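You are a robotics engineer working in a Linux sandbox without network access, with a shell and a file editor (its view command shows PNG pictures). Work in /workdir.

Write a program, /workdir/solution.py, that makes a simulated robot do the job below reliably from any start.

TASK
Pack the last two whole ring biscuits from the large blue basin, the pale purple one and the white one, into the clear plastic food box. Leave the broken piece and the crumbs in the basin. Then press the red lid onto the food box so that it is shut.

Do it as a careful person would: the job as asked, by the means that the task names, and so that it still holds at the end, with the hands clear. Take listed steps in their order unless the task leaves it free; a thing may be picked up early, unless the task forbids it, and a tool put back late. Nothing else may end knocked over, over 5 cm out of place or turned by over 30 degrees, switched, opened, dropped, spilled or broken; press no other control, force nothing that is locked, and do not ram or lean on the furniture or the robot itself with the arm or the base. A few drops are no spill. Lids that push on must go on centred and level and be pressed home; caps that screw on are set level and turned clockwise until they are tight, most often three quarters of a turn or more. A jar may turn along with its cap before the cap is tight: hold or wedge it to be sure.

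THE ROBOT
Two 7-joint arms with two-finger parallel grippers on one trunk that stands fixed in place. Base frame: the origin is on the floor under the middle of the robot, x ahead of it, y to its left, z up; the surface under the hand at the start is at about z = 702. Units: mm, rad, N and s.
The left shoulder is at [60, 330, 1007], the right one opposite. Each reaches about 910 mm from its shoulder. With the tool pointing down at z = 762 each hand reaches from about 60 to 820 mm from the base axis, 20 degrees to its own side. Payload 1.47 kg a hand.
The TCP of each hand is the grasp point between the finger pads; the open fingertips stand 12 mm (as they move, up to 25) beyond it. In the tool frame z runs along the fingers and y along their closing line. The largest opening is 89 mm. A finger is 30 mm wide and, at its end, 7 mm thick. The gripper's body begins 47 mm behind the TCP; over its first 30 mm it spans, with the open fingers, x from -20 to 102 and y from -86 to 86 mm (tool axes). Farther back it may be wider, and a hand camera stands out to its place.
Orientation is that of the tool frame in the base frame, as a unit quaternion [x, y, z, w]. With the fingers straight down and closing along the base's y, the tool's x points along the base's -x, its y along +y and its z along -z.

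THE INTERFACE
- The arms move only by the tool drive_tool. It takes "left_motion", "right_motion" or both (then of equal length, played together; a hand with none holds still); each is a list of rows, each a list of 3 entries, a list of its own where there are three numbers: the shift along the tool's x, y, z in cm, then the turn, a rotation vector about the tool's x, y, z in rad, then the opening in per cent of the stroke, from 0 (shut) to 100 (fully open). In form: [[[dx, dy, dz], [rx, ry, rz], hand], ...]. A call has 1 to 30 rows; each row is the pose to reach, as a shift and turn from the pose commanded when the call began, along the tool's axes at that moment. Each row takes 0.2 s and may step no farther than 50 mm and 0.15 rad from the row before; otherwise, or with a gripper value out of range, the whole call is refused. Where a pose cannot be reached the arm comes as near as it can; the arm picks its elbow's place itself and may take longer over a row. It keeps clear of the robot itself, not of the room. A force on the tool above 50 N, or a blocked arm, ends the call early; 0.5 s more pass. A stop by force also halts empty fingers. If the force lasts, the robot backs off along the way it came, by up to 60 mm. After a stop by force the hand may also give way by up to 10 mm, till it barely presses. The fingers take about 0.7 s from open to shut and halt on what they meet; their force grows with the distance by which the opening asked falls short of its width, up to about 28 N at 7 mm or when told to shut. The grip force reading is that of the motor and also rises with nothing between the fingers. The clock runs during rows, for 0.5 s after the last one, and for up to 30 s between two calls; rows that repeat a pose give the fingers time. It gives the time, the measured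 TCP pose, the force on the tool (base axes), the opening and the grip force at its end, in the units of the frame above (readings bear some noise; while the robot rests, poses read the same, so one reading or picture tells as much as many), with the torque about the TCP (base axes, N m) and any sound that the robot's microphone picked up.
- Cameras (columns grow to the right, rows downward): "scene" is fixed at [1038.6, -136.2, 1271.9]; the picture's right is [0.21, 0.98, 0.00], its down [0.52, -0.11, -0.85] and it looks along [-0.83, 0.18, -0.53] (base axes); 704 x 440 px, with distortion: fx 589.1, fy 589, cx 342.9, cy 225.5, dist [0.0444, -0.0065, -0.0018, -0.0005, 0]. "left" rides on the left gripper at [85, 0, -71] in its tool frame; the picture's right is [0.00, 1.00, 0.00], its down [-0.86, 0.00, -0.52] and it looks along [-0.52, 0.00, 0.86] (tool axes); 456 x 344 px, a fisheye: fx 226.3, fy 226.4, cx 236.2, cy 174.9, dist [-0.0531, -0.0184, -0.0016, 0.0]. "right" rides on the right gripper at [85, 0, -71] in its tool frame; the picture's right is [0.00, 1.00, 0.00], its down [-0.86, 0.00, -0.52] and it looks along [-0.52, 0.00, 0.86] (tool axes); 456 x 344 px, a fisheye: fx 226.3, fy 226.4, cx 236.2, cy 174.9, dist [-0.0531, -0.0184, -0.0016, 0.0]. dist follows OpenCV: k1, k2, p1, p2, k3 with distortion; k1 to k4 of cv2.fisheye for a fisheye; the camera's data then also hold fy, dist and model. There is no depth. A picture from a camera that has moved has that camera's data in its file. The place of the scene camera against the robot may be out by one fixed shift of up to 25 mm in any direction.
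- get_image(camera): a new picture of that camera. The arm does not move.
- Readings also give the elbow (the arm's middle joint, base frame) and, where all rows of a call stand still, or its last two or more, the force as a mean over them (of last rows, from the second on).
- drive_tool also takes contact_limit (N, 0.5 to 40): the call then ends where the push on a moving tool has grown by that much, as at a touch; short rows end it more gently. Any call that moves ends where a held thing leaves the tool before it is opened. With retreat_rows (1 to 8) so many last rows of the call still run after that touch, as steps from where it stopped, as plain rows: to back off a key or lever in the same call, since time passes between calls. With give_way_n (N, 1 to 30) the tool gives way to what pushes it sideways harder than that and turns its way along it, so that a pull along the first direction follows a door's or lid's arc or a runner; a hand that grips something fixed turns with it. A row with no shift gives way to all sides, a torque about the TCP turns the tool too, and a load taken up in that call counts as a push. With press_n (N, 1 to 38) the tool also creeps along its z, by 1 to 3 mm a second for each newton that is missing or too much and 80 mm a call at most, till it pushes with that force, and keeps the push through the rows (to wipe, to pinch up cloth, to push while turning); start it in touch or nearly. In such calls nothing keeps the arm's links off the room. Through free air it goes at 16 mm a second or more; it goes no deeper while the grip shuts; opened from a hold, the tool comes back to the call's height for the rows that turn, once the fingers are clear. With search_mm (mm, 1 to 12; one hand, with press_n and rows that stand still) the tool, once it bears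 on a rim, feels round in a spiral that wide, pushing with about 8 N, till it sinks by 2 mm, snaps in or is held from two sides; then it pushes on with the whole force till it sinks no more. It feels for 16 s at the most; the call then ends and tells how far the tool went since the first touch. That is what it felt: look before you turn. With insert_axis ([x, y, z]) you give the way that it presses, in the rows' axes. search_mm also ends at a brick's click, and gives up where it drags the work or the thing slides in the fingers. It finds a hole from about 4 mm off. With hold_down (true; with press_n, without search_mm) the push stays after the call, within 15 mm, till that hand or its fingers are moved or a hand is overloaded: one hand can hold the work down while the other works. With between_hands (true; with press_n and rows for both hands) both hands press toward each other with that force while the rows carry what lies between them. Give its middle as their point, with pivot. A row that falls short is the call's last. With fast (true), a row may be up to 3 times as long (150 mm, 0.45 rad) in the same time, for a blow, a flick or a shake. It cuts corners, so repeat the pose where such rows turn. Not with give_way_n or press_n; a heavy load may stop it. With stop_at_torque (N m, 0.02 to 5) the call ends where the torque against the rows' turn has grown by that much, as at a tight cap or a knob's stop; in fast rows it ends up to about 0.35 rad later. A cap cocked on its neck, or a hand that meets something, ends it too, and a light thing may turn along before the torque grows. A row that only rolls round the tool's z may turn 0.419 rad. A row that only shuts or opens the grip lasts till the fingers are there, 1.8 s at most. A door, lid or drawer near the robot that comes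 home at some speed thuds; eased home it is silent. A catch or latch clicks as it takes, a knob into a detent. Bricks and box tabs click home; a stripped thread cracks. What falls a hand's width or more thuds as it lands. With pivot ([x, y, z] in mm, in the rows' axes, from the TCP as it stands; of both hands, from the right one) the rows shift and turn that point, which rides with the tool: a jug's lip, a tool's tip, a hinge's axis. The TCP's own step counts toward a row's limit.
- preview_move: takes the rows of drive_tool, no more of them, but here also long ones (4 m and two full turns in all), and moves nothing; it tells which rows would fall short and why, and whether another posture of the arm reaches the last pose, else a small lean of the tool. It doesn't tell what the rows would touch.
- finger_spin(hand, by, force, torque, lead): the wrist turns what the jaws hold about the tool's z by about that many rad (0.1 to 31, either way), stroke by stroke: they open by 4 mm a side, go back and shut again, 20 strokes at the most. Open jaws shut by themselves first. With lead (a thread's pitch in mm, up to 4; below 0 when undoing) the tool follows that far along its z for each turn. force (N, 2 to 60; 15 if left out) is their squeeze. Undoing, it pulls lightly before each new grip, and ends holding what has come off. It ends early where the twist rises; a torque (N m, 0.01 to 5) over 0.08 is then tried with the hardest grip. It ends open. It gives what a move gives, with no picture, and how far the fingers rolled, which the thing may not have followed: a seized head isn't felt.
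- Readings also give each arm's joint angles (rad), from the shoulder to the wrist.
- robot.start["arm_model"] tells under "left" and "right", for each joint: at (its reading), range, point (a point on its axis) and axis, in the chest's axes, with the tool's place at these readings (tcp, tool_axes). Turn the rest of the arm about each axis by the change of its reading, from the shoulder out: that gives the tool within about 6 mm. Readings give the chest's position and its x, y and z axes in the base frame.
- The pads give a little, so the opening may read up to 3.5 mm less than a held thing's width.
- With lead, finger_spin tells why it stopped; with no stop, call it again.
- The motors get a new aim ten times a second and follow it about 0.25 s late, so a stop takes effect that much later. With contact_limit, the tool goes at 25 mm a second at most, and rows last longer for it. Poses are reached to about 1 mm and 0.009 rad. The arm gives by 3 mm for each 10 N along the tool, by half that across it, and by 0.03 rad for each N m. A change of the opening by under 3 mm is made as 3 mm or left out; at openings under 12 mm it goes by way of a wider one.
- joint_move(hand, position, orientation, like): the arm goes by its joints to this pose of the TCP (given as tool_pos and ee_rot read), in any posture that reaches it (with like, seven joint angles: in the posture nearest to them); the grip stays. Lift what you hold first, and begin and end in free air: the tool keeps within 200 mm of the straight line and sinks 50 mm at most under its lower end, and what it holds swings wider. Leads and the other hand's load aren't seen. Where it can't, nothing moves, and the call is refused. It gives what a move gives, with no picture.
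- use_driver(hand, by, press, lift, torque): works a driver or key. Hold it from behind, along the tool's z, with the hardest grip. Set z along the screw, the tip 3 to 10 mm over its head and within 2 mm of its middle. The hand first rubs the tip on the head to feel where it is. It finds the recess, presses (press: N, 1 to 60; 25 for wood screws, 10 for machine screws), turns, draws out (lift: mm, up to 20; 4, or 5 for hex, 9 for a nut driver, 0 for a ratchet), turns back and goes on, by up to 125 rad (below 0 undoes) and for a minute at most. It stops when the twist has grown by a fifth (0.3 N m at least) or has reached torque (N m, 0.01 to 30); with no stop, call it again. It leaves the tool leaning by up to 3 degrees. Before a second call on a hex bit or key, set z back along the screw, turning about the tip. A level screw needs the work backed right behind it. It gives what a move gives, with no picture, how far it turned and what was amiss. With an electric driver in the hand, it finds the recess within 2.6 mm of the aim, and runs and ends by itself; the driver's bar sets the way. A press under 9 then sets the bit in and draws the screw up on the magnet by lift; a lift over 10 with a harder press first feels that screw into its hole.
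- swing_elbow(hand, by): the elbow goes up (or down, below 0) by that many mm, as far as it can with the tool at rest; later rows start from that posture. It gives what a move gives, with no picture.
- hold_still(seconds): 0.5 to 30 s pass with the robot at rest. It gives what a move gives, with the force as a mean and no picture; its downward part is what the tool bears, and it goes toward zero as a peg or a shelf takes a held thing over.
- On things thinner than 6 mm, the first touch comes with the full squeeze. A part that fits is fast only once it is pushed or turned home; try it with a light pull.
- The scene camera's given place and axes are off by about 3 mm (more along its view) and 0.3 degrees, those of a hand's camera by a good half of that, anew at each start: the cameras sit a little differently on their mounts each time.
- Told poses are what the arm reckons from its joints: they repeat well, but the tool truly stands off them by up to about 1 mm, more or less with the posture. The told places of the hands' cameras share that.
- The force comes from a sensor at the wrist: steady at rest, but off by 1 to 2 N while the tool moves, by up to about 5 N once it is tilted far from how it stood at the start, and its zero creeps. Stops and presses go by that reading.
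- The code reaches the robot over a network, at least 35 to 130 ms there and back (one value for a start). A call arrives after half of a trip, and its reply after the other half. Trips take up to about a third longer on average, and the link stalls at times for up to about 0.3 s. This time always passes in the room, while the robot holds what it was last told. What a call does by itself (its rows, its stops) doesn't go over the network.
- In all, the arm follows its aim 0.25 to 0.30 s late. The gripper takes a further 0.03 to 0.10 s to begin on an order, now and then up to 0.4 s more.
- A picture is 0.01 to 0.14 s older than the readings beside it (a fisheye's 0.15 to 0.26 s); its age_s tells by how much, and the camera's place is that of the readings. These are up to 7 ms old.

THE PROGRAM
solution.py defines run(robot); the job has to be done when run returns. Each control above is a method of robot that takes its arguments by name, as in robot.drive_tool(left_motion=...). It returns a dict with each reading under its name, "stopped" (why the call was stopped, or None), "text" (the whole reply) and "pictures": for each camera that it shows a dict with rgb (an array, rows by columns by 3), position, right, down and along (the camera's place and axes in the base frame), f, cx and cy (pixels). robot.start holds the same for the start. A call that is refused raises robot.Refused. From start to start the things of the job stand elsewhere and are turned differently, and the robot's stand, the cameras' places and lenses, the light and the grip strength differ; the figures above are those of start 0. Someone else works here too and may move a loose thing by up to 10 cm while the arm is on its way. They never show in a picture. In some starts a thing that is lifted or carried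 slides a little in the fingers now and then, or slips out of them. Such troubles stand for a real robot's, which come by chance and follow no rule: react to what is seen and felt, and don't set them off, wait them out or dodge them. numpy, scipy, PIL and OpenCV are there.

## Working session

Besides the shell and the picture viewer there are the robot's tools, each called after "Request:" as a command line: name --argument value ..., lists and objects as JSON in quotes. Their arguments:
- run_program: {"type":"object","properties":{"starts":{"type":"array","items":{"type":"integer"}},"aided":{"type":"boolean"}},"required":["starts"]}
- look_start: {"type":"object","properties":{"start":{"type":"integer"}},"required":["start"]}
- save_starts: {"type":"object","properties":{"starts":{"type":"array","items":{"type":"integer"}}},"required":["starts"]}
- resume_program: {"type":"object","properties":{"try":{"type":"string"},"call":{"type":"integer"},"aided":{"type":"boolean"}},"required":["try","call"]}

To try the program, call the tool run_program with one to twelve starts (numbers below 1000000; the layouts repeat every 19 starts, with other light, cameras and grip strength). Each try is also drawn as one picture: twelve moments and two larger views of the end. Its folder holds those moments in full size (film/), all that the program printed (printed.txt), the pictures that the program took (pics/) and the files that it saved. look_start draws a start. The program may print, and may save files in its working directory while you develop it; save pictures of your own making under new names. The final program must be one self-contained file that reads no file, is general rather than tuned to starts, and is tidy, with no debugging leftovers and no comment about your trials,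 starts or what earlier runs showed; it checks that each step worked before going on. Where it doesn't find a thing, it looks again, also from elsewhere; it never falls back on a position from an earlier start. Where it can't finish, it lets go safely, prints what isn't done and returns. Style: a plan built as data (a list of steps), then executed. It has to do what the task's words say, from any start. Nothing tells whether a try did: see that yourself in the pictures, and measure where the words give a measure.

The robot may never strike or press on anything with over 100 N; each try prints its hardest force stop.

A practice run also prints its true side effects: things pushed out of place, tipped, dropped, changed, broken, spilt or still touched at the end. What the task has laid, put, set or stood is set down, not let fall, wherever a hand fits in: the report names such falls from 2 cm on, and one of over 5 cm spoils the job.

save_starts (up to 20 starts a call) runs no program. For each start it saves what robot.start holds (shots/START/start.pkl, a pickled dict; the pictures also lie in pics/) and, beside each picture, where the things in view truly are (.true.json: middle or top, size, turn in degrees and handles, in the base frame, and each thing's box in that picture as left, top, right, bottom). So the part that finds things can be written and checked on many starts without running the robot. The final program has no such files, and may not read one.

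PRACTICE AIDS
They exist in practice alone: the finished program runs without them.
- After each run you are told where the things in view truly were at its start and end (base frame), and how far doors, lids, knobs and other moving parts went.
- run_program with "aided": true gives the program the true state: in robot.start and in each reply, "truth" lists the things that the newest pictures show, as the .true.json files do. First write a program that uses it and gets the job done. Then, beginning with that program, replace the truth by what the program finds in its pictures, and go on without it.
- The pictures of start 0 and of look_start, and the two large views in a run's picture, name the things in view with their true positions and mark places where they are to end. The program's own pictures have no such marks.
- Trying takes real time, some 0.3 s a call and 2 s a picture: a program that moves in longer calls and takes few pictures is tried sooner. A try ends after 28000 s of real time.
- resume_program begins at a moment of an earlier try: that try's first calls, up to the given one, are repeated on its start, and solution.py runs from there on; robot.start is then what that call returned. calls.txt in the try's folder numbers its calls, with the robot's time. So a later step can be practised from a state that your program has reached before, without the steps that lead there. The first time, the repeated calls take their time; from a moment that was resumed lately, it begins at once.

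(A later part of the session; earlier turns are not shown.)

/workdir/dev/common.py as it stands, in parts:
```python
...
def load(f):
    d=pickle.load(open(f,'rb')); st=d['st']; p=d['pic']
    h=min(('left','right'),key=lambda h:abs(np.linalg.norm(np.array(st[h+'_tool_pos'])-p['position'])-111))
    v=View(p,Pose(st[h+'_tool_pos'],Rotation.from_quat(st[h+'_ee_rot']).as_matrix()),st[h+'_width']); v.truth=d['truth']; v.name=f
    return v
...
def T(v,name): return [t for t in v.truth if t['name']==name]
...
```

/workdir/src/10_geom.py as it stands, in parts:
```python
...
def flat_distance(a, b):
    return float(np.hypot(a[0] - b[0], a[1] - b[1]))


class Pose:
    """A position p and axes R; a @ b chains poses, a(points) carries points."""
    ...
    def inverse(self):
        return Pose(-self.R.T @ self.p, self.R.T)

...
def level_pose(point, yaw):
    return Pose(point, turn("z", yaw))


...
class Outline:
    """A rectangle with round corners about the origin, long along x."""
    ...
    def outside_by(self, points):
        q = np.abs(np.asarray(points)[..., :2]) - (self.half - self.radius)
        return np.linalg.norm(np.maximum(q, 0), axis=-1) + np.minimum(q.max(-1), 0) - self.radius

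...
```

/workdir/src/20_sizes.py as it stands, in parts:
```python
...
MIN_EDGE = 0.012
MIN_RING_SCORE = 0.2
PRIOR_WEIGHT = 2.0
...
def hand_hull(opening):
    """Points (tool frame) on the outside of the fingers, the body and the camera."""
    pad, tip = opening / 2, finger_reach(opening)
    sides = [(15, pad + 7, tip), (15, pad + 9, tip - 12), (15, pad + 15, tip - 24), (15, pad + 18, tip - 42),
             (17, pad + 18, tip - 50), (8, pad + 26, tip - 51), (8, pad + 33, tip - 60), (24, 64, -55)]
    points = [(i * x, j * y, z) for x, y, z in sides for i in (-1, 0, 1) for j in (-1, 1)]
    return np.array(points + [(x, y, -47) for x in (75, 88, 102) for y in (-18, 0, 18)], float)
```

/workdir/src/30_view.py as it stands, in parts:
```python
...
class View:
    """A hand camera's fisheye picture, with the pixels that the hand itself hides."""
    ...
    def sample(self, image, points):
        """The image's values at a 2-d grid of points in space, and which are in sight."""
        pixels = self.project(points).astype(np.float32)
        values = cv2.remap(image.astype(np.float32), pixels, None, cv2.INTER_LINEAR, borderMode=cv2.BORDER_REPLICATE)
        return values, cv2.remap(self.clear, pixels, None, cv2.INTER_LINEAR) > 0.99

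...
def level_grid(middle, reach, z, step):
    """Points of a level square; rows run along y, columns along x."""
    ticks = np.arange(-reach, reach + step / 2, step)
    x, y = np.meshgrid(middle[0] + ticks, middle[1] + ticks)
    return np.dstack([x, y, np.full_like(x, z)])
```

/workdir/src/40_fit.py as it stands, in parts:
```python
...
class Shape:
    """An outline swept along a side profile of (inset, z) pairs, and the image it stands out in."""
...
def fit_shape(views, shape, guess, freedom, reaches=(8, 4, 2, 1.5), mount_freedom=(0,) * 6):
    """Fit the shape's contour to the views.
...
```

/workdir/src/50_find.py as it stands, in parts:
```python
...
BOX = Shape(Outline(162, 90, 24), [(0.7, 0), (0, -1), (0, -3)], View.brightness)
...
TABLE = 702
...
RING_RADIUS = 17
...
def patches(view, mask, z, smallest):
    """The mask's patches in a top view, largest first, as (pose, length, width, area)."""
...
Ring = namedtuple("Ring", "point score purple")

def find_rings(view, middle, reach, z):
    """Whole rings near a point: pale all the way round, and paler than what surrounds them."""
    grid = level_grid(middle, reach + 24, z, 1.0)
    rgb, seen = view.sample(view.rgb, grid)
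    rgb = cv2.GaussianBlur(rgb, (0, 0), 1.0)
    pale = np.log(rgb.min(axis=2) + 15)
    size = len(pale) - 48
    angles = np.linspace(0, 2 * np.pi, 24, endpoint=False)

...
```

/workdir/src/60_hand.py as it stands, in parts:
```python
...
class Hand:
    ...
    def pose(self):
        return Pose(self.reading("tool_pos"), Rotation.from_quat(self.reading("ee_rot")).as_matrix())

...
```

View /workdir/dev/a.jpg

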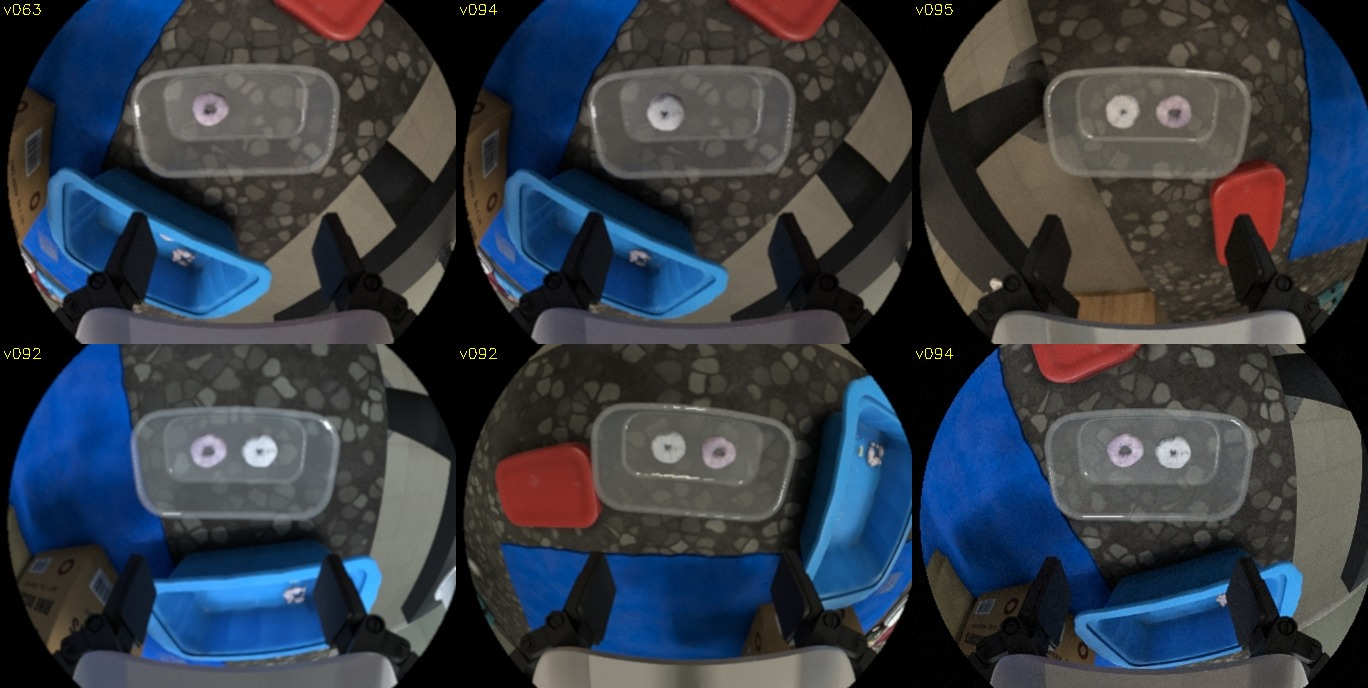

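```bash
cd /workdir && cat > dev/t_rings.py <<'EOF'
exec(open('/workdir/dev/common.py').read())
views=[]
for f in sorted(glob.glob('/workdir/runs/021*/v*.pkl')+glob.glob('/workdir/runs/010*/v*.pkl')+glob.glob('/workdir/runs/020_start[79]/v*.pkl')):
    d=pickle.load(open(f,'rb'))
    if abs(np.linalg.norm(np.array(d['st']['left_tool_pos'])-d['pic']['position'])-111)>6: continue
    v=load(f); v.camera=v.camera@Pose(*d['mount'])
    if v.tool.p[2]>900: continue
    if any(t['centre'][2]>720 for t in T(v,'ring biscuit')): continue
    views.append(v)
print(len(views))
def scoremap(view,middle,reach,z,chan,radii,k1,k2,ra,blur):
    grid = level_grid(middle, reach + 24, z, 1.0)
    rgb, seen = view.sample(view.rgb, grid)
    rgb = cv2.GaussianBlur(rgb, (0, 0), 1.0)
    pale = np.log(chan(rgb) + 15)
    size = len(pale) - 48
    angles = np.linspace(0, 2 * np.pi, 24, endpoint=False)
    def circle(image, radius):
        corners = 24 + np.round(radius * np.c_[np.sin(angles), np.cos(angles)]).astype(int)
        return np.array([image[i:i + size, j:j + size] for i, j in corners])
    body = np.mean([circle(pale, r) for r in radii],0) if radii[0]>0 else np.minimum(circle(pale,9),circle(pale,13))
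    around = circle(pale, ra)
    whole = np.sort(body, axis=0)[k1] - np.median(around, axis=0)
    free = np.sort(body - around, axis=0)[k2]
    col=circle(rgb,11).mean(0)
    score = np.minimum(whole, free) * circle(seen, RING_RADIUS).all(axis=0)*(col.min(2)>0.6*col.max(2))
    return cv2.GaussianBlur(score, (0, 0), blur), grid[24:-24, 24:-24]
mn=lambda c:c.min(2); R=lambda c:c[...,0]; rb=lambda c:np.minimum(c[...,0],c[...,2])
for name,a in dict(old=(mn,(0,),1,5,20.5,1),rb=(rb,(0,),1,5,20.5,1),rb2=(rb,(10,12.5),1,5,21,1),rb3=(rb,(11,),1,3,22,1),rb4=(rb,(10,12.5),2,5,21,1),R2=(R,(10,12.5),1,5,21,1)).items():
    pos=[];neg=[];inb=[];brk=[]
    for v in views:
        m=v.tool((25,0,0)); reach=130 if v.tool.p[2]>800 else 40
        s,g=scoremap(v,m,reach,TABLE+13.5,*a)
        for t in T(v,'ring biscuit'):
            d=np.linalg.norm(g[...,:2]-t['centre'][:2],axis=2)
            if flat_distance(t['centre'],m)<70: pos.append((round(float(s[d<5].max()),2),v.name[19:-4]))
            s[d<24]=0
        for t in T(v,'food box'):
            ins=BOX.outline.outside_by(level_pose(t['centre'],t['yaw']).inverse()(g))<-15
            if ins.any(): inb.append(round(float(s[ins].max()),2))
        for t in T(v,'broken biscuit'):
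            d=np.linalg.norm(g[...,:2]-t['centre'][:2],axis=2)
            if d.min()<2: brk.append(round(float(s[d<15].max()),2))
        neg.append((round(float(s.max()),2),v.name[19:-4],g.reshape(-1,3)[s.argmax()][:2].round().tolist()))
    print(name,sorted(pos)[:3],np.median([p[0] for p in pos]),'NEG',sorted(neg)[-2:],'inbox',max(inb),'broken',max(brk))
EOF
python3 dev/t_rings.py
```

```text
126
old [(0.19, 'tart5/v066'), (0.2, 'tart5/v063'), (0.21, 'tart2/v092')] 0.48 NEG [(0.14, 'tart5/v072', [493.0, 295.0]), (0.15, 'tart9/v024', [451.0, 90.0])] inbox 0.15 broken 0.14
rb [(0.23, 'tart2/v092'), (0.26, 'tart2/v064'), (0.26, 'tart5/v066')] 0.51 NEG [(0.14, 'tart5/v072', [493.0, 296.0]), (0.15, 'tart9/v024', [451.0, 90.0])] inbox 0.15 broken 0.14
rb2 [(0.31, 'tart2/v092'), (0.34, 'tart2/v064'), (0.34, 'tart5/v063')] 0.58 NEG [(0.4, 'tart5/v072', [493.0, 295.0]), (0.44, 'tart5/v039', [492.0, 296.0])] inbox 0.36 broken 0.44
rb3 [(0.33, 'tart2/v092'), (0.35, 'tart2/v064'), (0.35, 'tart5/v063')] 0.56 NEG [(0.43, 'tart14/v039', [491.0, 244.0]), (0.46, 'tart5/v039', [492.0, 296.0])] inbox 0.33 broken 0.46
rb4 [(0.31, 'tart2/v092'), (0.34, 'tart5/v066'), (0.35, 'tart2/v064')] 0.59 NEG [(0.49, 'tart5/v039', [492.0, 296.0]), (0.49, 'tart5/v072', [493.0, 295.0])] inbox 0.42 broken 0.49
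R2 [(0.25, 'tart2/v092'), (0.28, 'tart2/v064'), (0.29, 'tart5/v066')] 0.61 NEG [(0.4, 'tart5/v072', [493.0, 296.0]), (0.44, 'tart5/v039', [492.0, 296.0])] inbox 0.34 broken 0.44
```

```bash
cd /workdir && sed -i '/^for name,a in dict/,$d' dev/t_rings.py && cat > dev/t_rings2.py <<'EOF'
exec(open('/workdir/dev/t_rings.py').read())
pos=[];neg=[];brk=[]
for v in views:
    m=v.tool((25,0,0)); reach=130 if v.tool.p[2]>800 else 60
    s,g=scoremap(v,m,reach,TABLE+13.5,rb,(10,12.5),2,5,21,1)
    while s.max()>0.15:
        p=g.reshape(-1,3)[s.argmax()]; sc=float(s.max()); s[np.linalg.norm(g-p,axis=2)<22]=0
        patch,_=v.sample(v.rgb,level_grid(p,26,p[2],0.5))
        near=lambda n:any(flat_distance(t['centre'],p)<14 for t in T(v,n))
        (pos if near('ring biscuit') else brk if near('broken biscuit') else neg).append((sc,v.name[19:-4],patch))
pickle.dump((pos,brk,neg),open('/workdir/dev/patches.pkl','wb'))
print(len(pos),len(brk),len(neg))
ims=[]
key=lambda a:a[0]
for L in (sorted(pos,key=key)[:12],sorted(pos,key=key)[12::max(1,len(pos)//13)][:12],sorted(brk,key=key)[::-1][:36:3],sorted(neg,key=key)[::-1][:12]):
    for k in range(12):
        im=np.zeros((105,105,3),np.uint8)
        if k<len(L): im=bgr(L[k][2]); cv2.putText(im,f'{L[k][0]:.2f}',(2,11),0,.4,(0,255,255))
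        ims.append(im)
out(ims,12)
EOF
python3 dev/t_rings2.py
```

```text
126
101 21 8
```

View /workdir/dev/a.jpg

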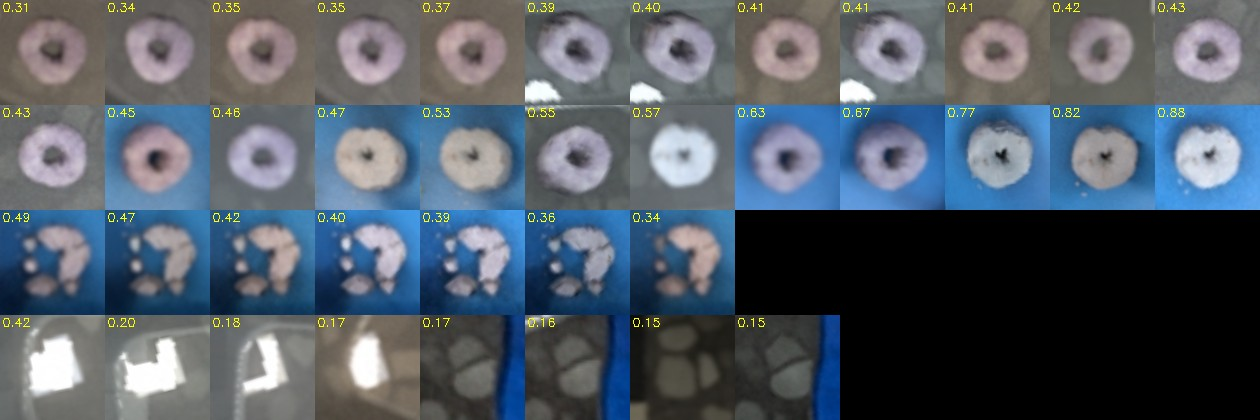

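```bash
cd /workdir && cat > dev/t_rings3.py <<'EOF'
import pickle,numpy as np,cv2
P=pickle.load(open('/workdir/dev/patches.pkl','rb'))
y,x=np.indices((53,53))-26; r=np.hypot(x,y)
for name,L in zip(('pos','brk','neg'),P):
    F=[]
    for sc,n,p in L:
        p=cv2.GaussianBlur(p[::2,::2],(0,0),1); a=np.log(np.minimum(p[...,0],p[...,2])+15)
        band=(r>8)&(r<21); t=np.clip((17.5-r)/3,0,1)
        ncc=np.corrcoef(a[band],t[band])[0,1]
        b=np.median(a[(r>8)&(r<14)]); o=np.median(a[(r>19)&(r<23)])
        c=np.clip((a-o)/(b-o),0.2,0.8)
        F.append((sc,ncc,np.corrcoef(c[band],t[band])[0,1],np.mean(c[(r>8)&(r<14)]>0.5),(b-a[r<6].min())/(b-o), np.mean((c[band]>0.45)==(r[band]<16))))
    F=np.array(F); print(name); print(np.percentile(F,[0,5,50,95,100],axis=0).round(2))
    if name=='neg': print(F.round(2)[np.argsort(-F[:,0])][:4])
EOF
python3 dev/t_rings3.py
```

```text
pos
[[0.31 0.76 0.75 0.98 0.58 0.78]
 [0.39 0.82 0.83 0.99 0.7  0.8 ]
 [0.56 0.94 0.94 1.   1.28 0.93]
 [0.9  0.96 0.97 1.   2.04 0.94]
 [0.91 0.98 0.98 1.   2.26 0.95]]
brk
[[0.24 0.48 0.45 0.76 1.01 0.69]
 [0.33 0.49 0.46 0.79 1.02 0.69]
 [0.4  0.53 0.5  0.82 1.09 0.71]
 [0.49 0.56 0.53 0.85 1.19 0.73]
 [0.49 0.57 0.53 0.86 1.34 0.73]]
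neg
[[ 0.15  0.53  0.58  0.71 -1.18  0.72]
 [ 0.15  0.53  0.58  0.72 -0.8   0.73]
 [ 0.17  0.6   0.62  0.77  0.47  0.75]
 [ 0.35  0.76  0.75  0.86  0.87  0.82]
 [ 0.42  0.81  0.79  0.88  0.96  0.84]]
[[ 0.42  0.81  0.79  0.88 -0.1   0.84]
 [ 0.2   0.64  0.59  0.73  0.68  0.73]
 [ 0.18  0.66  0.68  0.83  0.69  0.79]
 [ 0.17  0.62  0.61  0.71 -1.18  0.74]]
```

```bash
cd /workdir && python3 - <<'EOF'
p='src/50_find.py'; s=open(p).read()
s=s[:s.index('def find_rings')]+'''def is_whole_ring(rgb, pale, apart):
    """Pale all the way round a darker hole, and of no strong colour; apart is the distance from its middle."""
    body = (apart > 8) & (apart < 14)
    ground = np.median(pale[(apart > RING_RADIUS + 2) & (apart < RING_RADIUS + 6)])
    level = (pale - ground) / max(np.median(pale[body]) - ground, 1e-3)
    colour = rgb[body].mean(axis=0)
    return np.mean(level[body] > 0.5) > 0.935 and level[apart < 6].min() < 0.8 and colour.min() > 0.55 * colour.max()


def find_rings(view, middle, reach, z):
    """The whole rings near a point, the clearest first."""
    border = RING_RADIUS + 7
    grid = level_grid(middle, reach + border, z, 1.0)
    rgb, seen = view.sample(view.rgb, grid)
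    rgb = cv2.GaussianBlur(rgb, (0, 0), 1.0)
    pale = np.log(np.minimum(rgb[..., 0], rgb[..., 2]) + 15)
    size = len(pale) - 2 * border
    angles = np.linspace(0, 2 * np.pi, 24, endpoint=False)

    def circle(image, radius):
        corners = border + np.round(radius * np.c_[np.sin(angles), np.cos(angles)]).astype(int)
        return np.array([image[i:i + size, j:j + size] for i, j in corners])

    body = (circle(pale, 10) + circle(pale, 12.5)) / 2
    around = circle(pale, RING_RADIUS + 4)
    closed = np.sort(body, axis=0)[2] - np.median(around, axis=0)
    free = np.sort(body - around, axis=0)[5]
    score = np.minimum(closed, free) * circle(seen, RING_RADIUS).all(axis=0)
    score = np.pad(cv2.GaussianBlur(score, (0, 0), 1.0), border)
    rings = []
    while score.max() > MIN_RING_SCORE:
        best = float(score.max())
        apart = np.linalg.norm(grid - grid[np.unravel_index(score.argmax(), score.shape)], axis=2)
        if is_whole_ring(rgb, pale, apart):
            weight = np.maximum(score - 0.6 * best, 0) * (apart < 7)
            r, g, b = rgb[(apart > 8) & (apart < 13)].mean(axis=0)
            rings.append(Ring(np.tensordot(weight, grid, 2) / weight.sum(), best, float((r + b) / (2 * g))))
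        score[apart < 22] = 0
    return rings


'''
open(p,'w').write(s)
p='src/20_sizes.py'; s=open(p).read()
s=s.replace("MIN_RING_SCORE = 0.2","MIN_RING_SCORE = 0.18")
s=s.replace("(17, pad + 18, tip - 50), (8, pad + 26, tip - 51), (8, pad + 33, tip - 60), (24, 64, -55)]","(17, pad + 18, tip - 50), (8, pad + 26, tip - 51), (10, pad + 35, tip - 60), (24, 64, -47)]")
s=s.replace("[(x, y, -47) for x in (75","[(x, y, -45) for x in (75")
open(p,'w').write(s)
EOF
cat > dev/t_rings4.py <<'EOF'
exec(open('/workdir/dev/t_rings.py').read())
err=[]
for v in views:
    m=v.tool((25,0,0)); reach=130 if v.tool.p[2]>800 else 60
    rs=find_rings(v,m,reach,TABLE+13.5); ts=T(v,'ring biscuit')
    for r in rs:
        d=min([flat_distance(r.point,t['centre']) for t in ts],default=99)
        if d>4: print('FALSE',v.name,r,d)
        else: err.append(d)
    for t in ts:
        if flat_distance(t['centre'],m)<min(reach,90) and not any(flat_distance(r.point,t['centre'])<6 for r in rs): print('MISS',v.name,t['centre'])
print(len(err),np.percentile(err,[50,90,100]))
EOF
python3 dev/t_rings4.py; for s in 4 14; do sed -n '/lay the lid/,$p' runs/021_start$s/log.txt | grep -v " box " | cut -c1-130; done
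```

```text
126
101 [1.3265412  2.1887223  2.71363949]
102 lid [548.9 -129.4 731.5] yaw -89.9 tilt 1.7 s1.00 v1.00  | T [550 -130 720] -90 t0
109 lid [549.1 -129.4 730.9] yaw -89.9 tilt 1.1 s1.00 v0.86  | T [550 -130 720] -90 t0
113 pinch [-3.5] [12.7] [28.3]
114 STOP stopped in row 6 (right hand): the held thing left the tool; the commanded pose is now the
114 TROUBLE stopped in row 6 (right hand): the held thing left the tool; the commanded pose is now the measured one
117 MOVED lid [550 -130 720] -90.0 -> [544 -131 720] -90.0 t 0
123 lid [542.6 -129.5 731.3] yaw -90.0 tilt 0.6 s1.00 v0.91  | T [544 -131 720] -90 t0
130 lid [542.9 -129.8 730.7] yaw -89.7 tilt 1.0 s1.00 v0.86  | T [544 -131 720] -90 t0
134 pinch [-3.1] [12.5] [27.7]
137 MOVED lid [544 -131 720] -90.0 -> [538 46 789] -20.0 t 2
137 lid [536.2 46.0 799.2] yaw -20.3 tilt 1.1 s1.00 v0.71  | T [538 46 789] -20 t2
140 MOVED lid [538 46 789] -20.0 -> [544 50 792] -20.0 t 5
140 lid [543.0 49.8 802.7] yaw -19.9 tilt 5.2 s1.00 v0.71  | T [544 50 792] -20 t5
143 down [-2.5 -5.0 1.7] yaw -0.1 tilt 0.3 
145 MOVED ring biscuit [557 36 713] -36.0 -> [552 31 713] -36.0 t 0
145 MOVED ring biscuit [515 54 712] -95.0 -> [511 49 713] -95.0 t 0
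145 MOVED lid [544 50 792] -20.0 -> [532 42 763] -20.0 t 1
145 lid [530.9 42.5 773.5] yaw -20.1 tilt 0.4 s1.00 v0.72  | T [532 42 763] -20 t1
147 STEP press the lid shut [251.6]
153 lid [530.4 42.9 773.4] yaw -20.0 tilt 0.8 s0.99 v0.98  | T [532 42 763] -20 t0
157 HEARD snap
157 touch [530.4 42.8 790.7]
158 pressed [534.2 45.6 790.2]
159 STEP take the hands away [276.9]
100 lid [549.9 -180.3 731.3] yaw -89.9 tilt 1.1 s1.00 v1.00  | T [550 -180 720] -90 t0
107 lid [550.1 -179.8 730.7] yaw -89.8 tilt 1.1 s0.99 v0.86  | T [550 -180 720] -90 t0
111 pinch [-2.6] [12.9] [28.4]
112 STOP stopped in row 12 (right hand): the held thing left the tool; the commanded pose is now th
112 TROUBLE stopped in row 12 (right hand): the held thing left the tool; the commanded pose is now the measured one
115 MOVED lid [550 -180 720] -90.0 -> [545 -159 720] -77.0 t 0
121 lid [545.0 -159.2 731.5] yaw -77.3 tilt 0.4 s1.00 v0.91  | T [545 -159 720] -77 t0
128 lid [545.5 -159.0 730.9] yaw -77.2 tilt 0.9 s0.99 v0.86  | T [545 -159 720] -77 t0
132 pinch [-2.7] [12.9] [27.4]
133 STOP stopped in row 8 (right hand): the held thing left the tool; the commanded pose is now the
133 TROUBLE stopped in row 8 (right hand): the held thing left the tool; the commanded pose is now the measured one
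136 MOVED lid [545 -159 720] -77.0 -> [530 -154 720] -72.0 t 0
142 lid [529.8 -153.3 731.5] yaw -72.4 tilt 0.4 s1.00 v0.91  | T [530 -154 720] -72 t0
149 lid [530.2 -153.4 730.9] yaw -72.2 tilt 0.7 s0.99 v0.86  | T [530 -154 720] -72 t0
153 pinch [-2.7] [12.9] [27.4]
156 MOVED lid [530 -154 720] -72.0 -> [554 26 790] -9.0 t 3
156 lid [554.1 25.8 800.6] yaw -9.1 tilt 1.9 s0.99 v0.71  | T [554 26 790] -9 t3
159 MOVED lid [554 26 790] -9.0 -> [559 29 790] -9.0 t 4
159 lid [559.2 29.4 800.3] yaw -9.1 tilt 3.8 s1.00 v0.71  | T [559 29 790] -9 t4
162 down [-2.9 -4.7 2.4] yaw 0.2 tilt 0.3 
164 MOVED ring biscuit [575 21 713] -27.0 -> [574 16 713] -27.0 t 0
164 MOVED ring biscuit [530 28 712] -81.0 -> [527 23 713] -80.0 t 0
164 MOVED lid [559 29 790] -9.0 -> [550 21 763] -9.0 t 1
164 lid [549.5 21.2 773.6] yaw -8.8 tilt 0.4 s1.00 v0.71  | T [550 21 763] -9 t1
166 STEP press the lid shut [270.9]
172 lid [549.1 20.5 773.3] yaw -8.9 tilt 0.4 s1.00 v0.98  | T [550 21 763] -9 t0
176 touch [548.8 20.3 791.4]
177 HEARD snap
177 pressed [552.5 22.4 789.7]
178 STEP take the hands away [294.9]
```

```bash
cd /workdir && cat > dev/t_lid.py <<'EOF'
exec(open('/workdir/dev/common.py').read())
views=[]
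for f in sorted(glob.glob('/workdir/runs/021*/v*.pkl')):
    d=pickle.load(open(f,'rb'))
    if abs(np.linalg.norm(np.array(d['st']['right_tool_pos'])-d['pic']['position'])-111)>6 or int(f[-7:-4])<60: continue
    v=load(f); v.camera=v.camera@Pose(*d['mount']); t=T(v,'lid')
    if t and flat_distance(t[0]['centre'],v.tool.p)<75 and t[0]['tilt']<2: v.w=d['st']['right_width']; views.append(v)
for name,(o,prof) in dict(old=((169.6,98,30),[(4, 0), (2.5, -0.3), (1.2, -1.2), (0.3, -2.5), (0, -4), (0, -17)]),
    a=((169.6,98,30),[(1.5,0),(0.4,-0.5),(0,-1.5),(0,-17)]),b=((170,98.2,30),[(1.5,0),(0.4,-0.5),(0,-1.5),(0,-17)]),c=((170,98.2,30),[(0,0),(0,-17)]),d=((170,98.6,30),[(1,0),(0,-1),(0,-17)])).items():
    S=Shape(Outline(*o),prof,View.redness); E={}
    for v in views:
        t=T(v,'lid')[0]; P=level_pose(np.add(t['centre'],(0,0,8.6)),t['yaw'])
        f=fit_shape([v],S,P,(5,5,5,5,5,5))
        E.setdefault('held' if v.w<20 else 'near' if v.w<40 else 'far',[]).append(np.r_[f.pose.p[2]-P.p[2],((f.pose.p-P.p)*(1,1,0))@v.tool.R[:,:2],f.pose.tilt,f.support])
    print(name,*[f"{k}:{np.mean(e,0).round(2)}" for k,e in E.items()])
EOF
python3 dev/t_lid.py
```

```text
old far:[ 2.37  0.56 -0.23  0.85  1.  ] near:[ 2.1   0.33 -0.18  0.71  0.99] held:[ 1.93  0.33 -0.19  0.78  0.99]
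a far:[ 0.38  0.48 -0.2   0.94  1.  ] near:[ 0.39  0.31 -0.07  0.65  0.99] held:[ 0.23  0.28 -0.12  0.9   0.99]
b far:[-0.08  0.35 -0.16  0.9   1.  ] near:[0.11 0.1  0.03 0.62 0.99] held:[-0.04  0.07 -0.04  0.89  0.99]
c far:[-1.43  0.31 -0.16  0.88  1.  ] near:[-0.97  0.06  0.12  0.61  0.99] held:[-1.13  0.02  0.01  1.02  0.99]
d far:[-0.81  0.2  -0.09  1.3   1.  ] near:[-0.16  0.06  0.22  0.76  0.99] held:[-0.36  0.03  0.12  0.91  1.  ]
```

```bash
cd /workdir && cat src/00_head.py src/10_geom.py src/20_sizes.py src/30_view.py src/40_fit.py
```

```text
"""Pack the two whole ring biscuits into the clear food box and press its red lid shut.

The left hand moves the biscuits. The right hand pinches the lid by its raised
rim, hooks it over the box and presses it home. Everything is found with the
hand cameras. Lengths are in mm and angles in degrees, in the base frame.
"""
from collections import namedtuple

import cv2
import numpy as np
from scipy.ndimage import gaussian_filter1d
from scipy.optimize import least_squares
from scipy.spatial.transform import Rotation

# ---------------------------------------------------------------- geometry

UP = np.array([0.0, 0.0, 1.0])
FINGERS_DOWN = np.diag([-1.0, 1.0, -1.0])


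def turn(axis, degrees):
    return Rotation.from_euler(axis, degrees, degrees=True).as_matrix()


def wrap(degrees, period=360.0):
    return (degrees + period / 2) % period - period / 2


def at_height(point, z):
    return np.array([point[0], point[1], z], float)


def flat_distance(a, b):
    return float(np.hypot(a[0] - b[0], a[1] - b[1]))


class Pose:
    """A position p and axes R; a @ b chains poses, a(points) carries points."""

    def __init__(self, p=(0, 0, 0), R=None):
        self.p = np.array(p, float)
        self.R = np.eye(3) if R is None else np.array(R, float)

    def __matmul__(self, other):
        return Pose(self(other.p), self.R @ other.R)

    def __call__(self, points):
        return np.asarray(points, float) @ self.R.T + self.p

    def inverse(self):
        return Pose(-self.R.T @ self.p, self.R.T)

    def shifted(self, by):
        return Pose(self.p + by, self.R)

    def at_height(self, z):
        return Pose(at_height(self.p, z), self.R)

    def toward(self, other, share):
        twist = Rotation.from_matrix(self.R.T @ other.R).as_rotvec()
        return Pose(self.p + share * (other.p - self.p),
                    self.R @ Rotation.from_rotvec(share * twist).as_matrix())

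    def angle_to(self, other):
        return float(np.degrees(Rotation.from_matrix(self.R.T @ other.R).magnitude()))

    @property
    def yaw(self):
        return float(np.degrees(np.arctan2(self.R[1, 0], self.R[0, 0])))

    @property
    def tilt(self):
        return float(np.degrees(np.arccos(np.clip(self.R[2, 2], -1, 1))))


def level_pose(point, yaw):
    return Pose(point, turn("z", yaw))


def tool_down(point, yaw=0.0, pitch=0.0):
    """Fingers down; at yaw 0 the camera is on the robot's side, and pitch raises it."""
    return Pose(point, turn("z", yaw) @ turn("y", pitch) @ FINGERS_DOWN)


class Outline:
    """A rectangle with round corners about the origin, long along x."""

    def __init__(self, length, width, radius):
        self.half = np.array([length / 2, width / 2])
        self.radius = radius

    def outside_by(self, points):
        q = np.abs(np.asarray(points)[..., :2]) - (self.half - self.radius)
        return np.linalg.norm(np.maximum(q, 0), axis=-1) + np.minimum(q.max(-1), 0) - self.radius

    def samples(self, spacing):
        """Points along the outline (z = 0) and their outward normals."""
        a, b = self.half - self.radius
        points, normals = [], []
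        for quarter in range(4):
            out, side = (a, b) if quarter % 2 == 0 else (b, a)
            straight = max(1, int(round(2 * side / spacing)))
            curved = max(1, int(round(np.pi / 2 * self.radius / spacing)))
            along = np.r_[side * (2 * (np.arange(straight) + 0.5) / straight - 1), [side] * curved]
            angle = np.r_[np.zeros(straight), np.pi / 2 * (np.arange(curved) + 0.5) / curved]
            normal = np.c_[np.cos(angle), np.sin(angle), 0 * angle]
            point = np.c_[0 * along + out, along, 0 * along] + self.radius * normal
            axes = turn("z", 90 * quarter)
            points.append(point @ axes.T)
            normals.append(normal @ axes.T)
        return np.vstack(points), np.vstack(normals)


# ---------------------------------------------------------------- the hand and the things

CAMERA_SEAT = np.array([85.0, 0.0, -71.0])
LOOKOUTS = [(430, 370), (470, 200), (460, 50), (580, 260)]
ELBOW_UP = [0.2, -0.2, 0.0, 2.2, 0.0, 1.2, -2.5]
LENS_SPREAD = 0.98
MIN_EDGE = 0.012
MIN_RING_SCORE = 0.18
PRIOR_WEIGHT = 2.0


def finger_reach(opening):
    """How far the fingertips stand beyond the TCP."""
    return float(np.interp(opening, [0, 15, 34, 44, 62, 89], [24.7, 25.2, 24.7, 23.7, 20.7, 12.3]))


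def hand_parts(opening):
    """Corner points (tool frame) of convex parts that cover the fingers and the body."""
    pad, tip = opening / 2, finger_reach(opening)
    sections = [(15, [(pad, tip), (pad + 7, tip), (pad + 10, tip - 30), (pad, tip - 30)]),
                (15, [(pad, tip - 22), (pad + 15, tip - 22), (pad + 18, tip - 50), (pad, tip - 50)]),
                (17, [(pad + 2, tip - 40), (pad + 18, tip - 40), (pad / 2 + 28, -62), (8, -62)]),
                (8, [(pad + 10, tip - 50), (pad + 20, tip - 50), (pad + 33, tip - 64),
                     (pad + 33, -62), (pad + 10, -62)])]
    parts = [np.array([(x, side * y, z) for x in (-half, half) for y, z in corners])
             for half, corners in sections for side in (-1, 1)]
    return parts + [np.array([(x, y, z) for x in (-20, 24) for y in (-60, 0, 60) for z in (-55, -90)])]


def hand_hull(opening):
    """Points (tool frame) on the outside of the fingers, the body and the camera."""
    pad, tip = opening / 2, finger_reach(opening)
    sides = [(15, pad + 7, tip), (15, pad + 9, tip - 12), (15, pad + 15, tip - 24), (15, pad + 18, tip - 42),
             (17, pad + 18, tip - 50), (8, pad + 26, tip - 51), (10, pad + 35, tip - 60), (24, 64, -47)]
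    points = [(i * x, j * y, z) for x, y, z in sides for i in (-1, 0, 1) for j in (-1, 1)]
    return np.array(points + [(x, y, -45) for x in (75, 88, 102) for y in (-18, 0, 18)], float)


# ---------------------------------------------------------------- pictures

class View:
    """A hand camera's fisheye picture, with the pixels that the hand itself hides."""

    def __init__(self, picture, tool, opening, mount=Pose()):
        self.rgb = np.asarray(picture["rgb"], np.float32)
        axes = np.array([picture["right"], picture["down"], picture["along"]], float).T
        self.camera = Pose(picture["position"], Rotation.from_matrix(axes).as_matrix()) @ mount
        self.focal = np.array([picture["f"], picture["fy"]])
        self.centre = np.array([picture["cx"], picture["cy"]])
        self.dist = list(picture["dist"])
        self.tool = tool
        rows, cols = np.indices(self.rgb.shape[:2])
        spread = np.hypot(cols - self.centre[0], rows - self.centre[1]) / self.focal[0]
        clear = (spread < LENS_SPREAD).astype(np.uint8)
        for part in hand_parts(opening):
            pixels = np.round(self.project(tool(part))).astype(np.int32)
            cv2.fillConvexPoly(clear, cv2.convexHull(pixels), 0)
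        self.clear = cv2.erode(clear, np.ones((9, 9), np.uint8)).astype(np.float32)

    def project(self, points):
        c = (np.asarray(points, float) - self.camera.p) @ self.camera.R
        radius = np.maximum(np.hypot(c[..., 0], c[..., 1]), 1e-9)
        angle = np.minimum(np.arctan2(radius, c[..., 2]), 1.4)
        bent = angle * np.polyval(self.dist[::-1] + [1.0], angle ** 2)
        return c[..., :2] * (bent / radius)[..., None] * self.focal + self.centre

    def sample(self, image, points):
        """The image's values at a 2-d grid of points in space, and which are in sight."""
        pixels = self.project(points).astype(np.float32)
        values = cv2.remap(image.astype(np.float32), pixels, None, cv2.INTER_LINEAR, borderMode=cv2.BORDER_REPLICATE)
        return values, cv2.remap(self.clear, pixels, None, cv2.INTER_LINEAR) > 0.99

    def brightness(self):
        return (self.rgb.min(axis=2) + self.rgb.mean(axis=2)) / 250

    def redness(self):
        return (self.rgb[..., 0] - self.rgb[..., 1:].max(axis=2)) / 170

    def is_red(self):
        r, g, b = np.moveaxis(cv2.GaussianBlur(self.rgb, (0, 0), 1), 2, 0)
        return (r - np.maximum(g, b) > 0.33 * (r + 20)) & (g - b < 0.3 * (r - g))

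    def is_light_blue(self, green_share=0.56):
        r, g, b = np.moveaxis(cv2.GaussianBlur(self.rgb, (0, 0), 1), 2, 0)
        return (b - r > 0.3 * (b + 20)) & (g > green_share * b)


def level_grid(middle, reach, z, step):
    """Points of a level square; rows run along y, columns along x."""
    ticks = np.arange(-reach, reach + step / 2, step)
    x, y = np.meshgrid(middle[0] + ticks, middle[1] + ticks)
    return np.dstack([x, y, np.full_like(x, z)])


# ---------------------------------------------------------------- fitting shapes to edges

class Shape:
    """An outline swept along a side profile of (inset, z) pairs, and the image it stands out in."""

    def __init__(self, outline, profile, image, spacing=3.0):
        self.outline = outline
        self.image = image
        self.base, self.normals = outline.samples(spacing)
        self.skin = np.stack([self.base - inset * self.normals + z * UP for inset, z in profile], 1)

    def silhouette(self, view, pose):
        """The points of the shape that form its contour, their pixels and outward directions."""
        skin = pose(self.skin)
        pixels = view.project(skin)
        run = view.project(skin[:, 0] + np.cross(UP, self.normals) @ pose.R.T) - pixels[:, 0]
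        outward = np.c_[-run[:, 1], run[:, 0]] / (np.linalg.norm(run, axis=1)[:, None] + 1e-9)
        outward *= np.sign((view.camera.p - pose.p) @ pose.R[:, 2])
        pick = np.arange(len(skin)), np.einsum("nkd,nd->nk", pixels, outward).argmax(axis=1)
        return self.skin[pick], pixels[pick], outward


Edges = namedtuple("Edges", "view points pixels outward scale in_sight")
Fit = namedtuple("Fit", "pose support in_sight mount")


def find_edges(view, image, shape, pose, reach):
    """The steepest outward drop of the image within reach (mm) of each contour point."""
    points, pixels, outward = shape.silhouette(view, pose)
    scale = view.focal[0] / np.linalg.norm(pose(points) - view.camera.p, axis=1)
    limit = np.maximum(reach * scale, 2.0)
    step = 0.5
    offsets = step * np.arange(-int(limit.max() / step) - 6, int(limit.max() / step) + 7)
    grid = (pixels[:, None] + offsets[:, None] * outward[:, None]).astype(np.float32)
    values = cv2.remap(image, grid, None, cv2.INTER_LINEAR, borderMode=cv2.BORDER_REPLICATE)
    clear = cv2.remap(view.clear, grid, None, cv2.INTER_LINEAR) > 0.99
    drop = -gaussian_filter1d(values, 1.6, axis=1, order=1, mode="nearest") / step
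    nearness = np.maximum(1 - 0.5 * (offsets / limit[:, None]) ** 2, 0)
    crest = (drop >= np.roll(drop, 1, axis=1)) & (drop >= np.roll(drop, -1, axis=1))
    nearness *= clear & crest & (np.abs(offsets) <= limit[:, None])
    row = np.arange(len(points))
    best = np.clip((drop * nearness).argmax(axis=1), 1, len(offsets) - 2)
    before, peak, after = (drop[row, best + k] for k in (-1, 0, 1))
    in_sight = clear[:, len(offsets) // 2]
    good = in_sight & (peak > MIN_EDGE) & (nearness[row, best] > 0)
    offset = offsets[best] + step * 0.5 * (after - before) / np.maximum(2 * peak - before - after, 1e-6)
    pixels = pixels + offset[:, None] * outward
    return Edges(view, points[good], pixels[good], outward[good], scale[good], int(in_sight.sum()))


def nudged(pose, change):
    """The pose shifted by change[:3] and turned about its own origin by change[3:] degrees."""
    return Pose(pose.p + change[:3], Rotation.from_rotvec(change[3:], degrees=True).as_matrix() @ pose.R)


def fit_shape(views, shape, guess, freedom, reaches=(8, 4, 2, 1.5), mount_freedom=(0,) * 6):
    """Fit the shape's contour to the views.

    freedom is the likely error of the guess in x, y, z and about them, and
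    mount_freedom that of the camera's seat on the tool. support is the share of
    the contour in sight that lies on an edge.
    """
    spread = np.r_[freedom, mount_freedom].astype(float)
    free = spread > 0
    images = [cv2.GaussianBlur(shape.image(view), (0, 0), 0.7) for view in views]

    def unpack(x):
        change = np.zeros(12)
        change[free] = x * spread[free]
        return nudged(guess, change[:6]), nudged(Pose(), change[6:])

    def misses(x, edges):
        pose, mount = unpack(x)
        gaps = []
        for e in edges:
            seen = e.view.camera @ mount.inverse() @ e.view.camera.inverse() @ pose
            gaps.append(np.sum((e.view.project(seen(e.points)) - e.pixels) * e.outward, axis=1))
        return np.concatenate(gaps)

    def cost(x, edges, soft):
        gap = misses(x, edges) / soft
        return np.r_[np.sign(gap) * np.sqrt(np.log1p(gap ** 2)), PRIOR_WEIGHT * x]

    x = np.zeros(free.sum())
    for reach in reaches:
        pose, mount = unpack(x)
        edges = [find_edges(v, image, shape, v.camera @ mount.inverse() @ v.camera.inverse() @ pose, reach)
                 for v, image in zip(views, images)]
        x = least_squares(cost, x, args=(edges, max(0.4, reach / 4)), max_nfev=20).x
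    pose, mount = unpack(x)
    allowed = np.maximum(1.0, 0.9 * np.concatenate([e.scale for e in edges]))
    in_sight = sum(e.in_sight for e in edges)
    support = np.sum(np.abs(misses(x, edges)) < allowed) / max(in_sight, 1)
    return Fit(pose, float(support), in_sight / (len(views) * len(shape.base)), mount)
```

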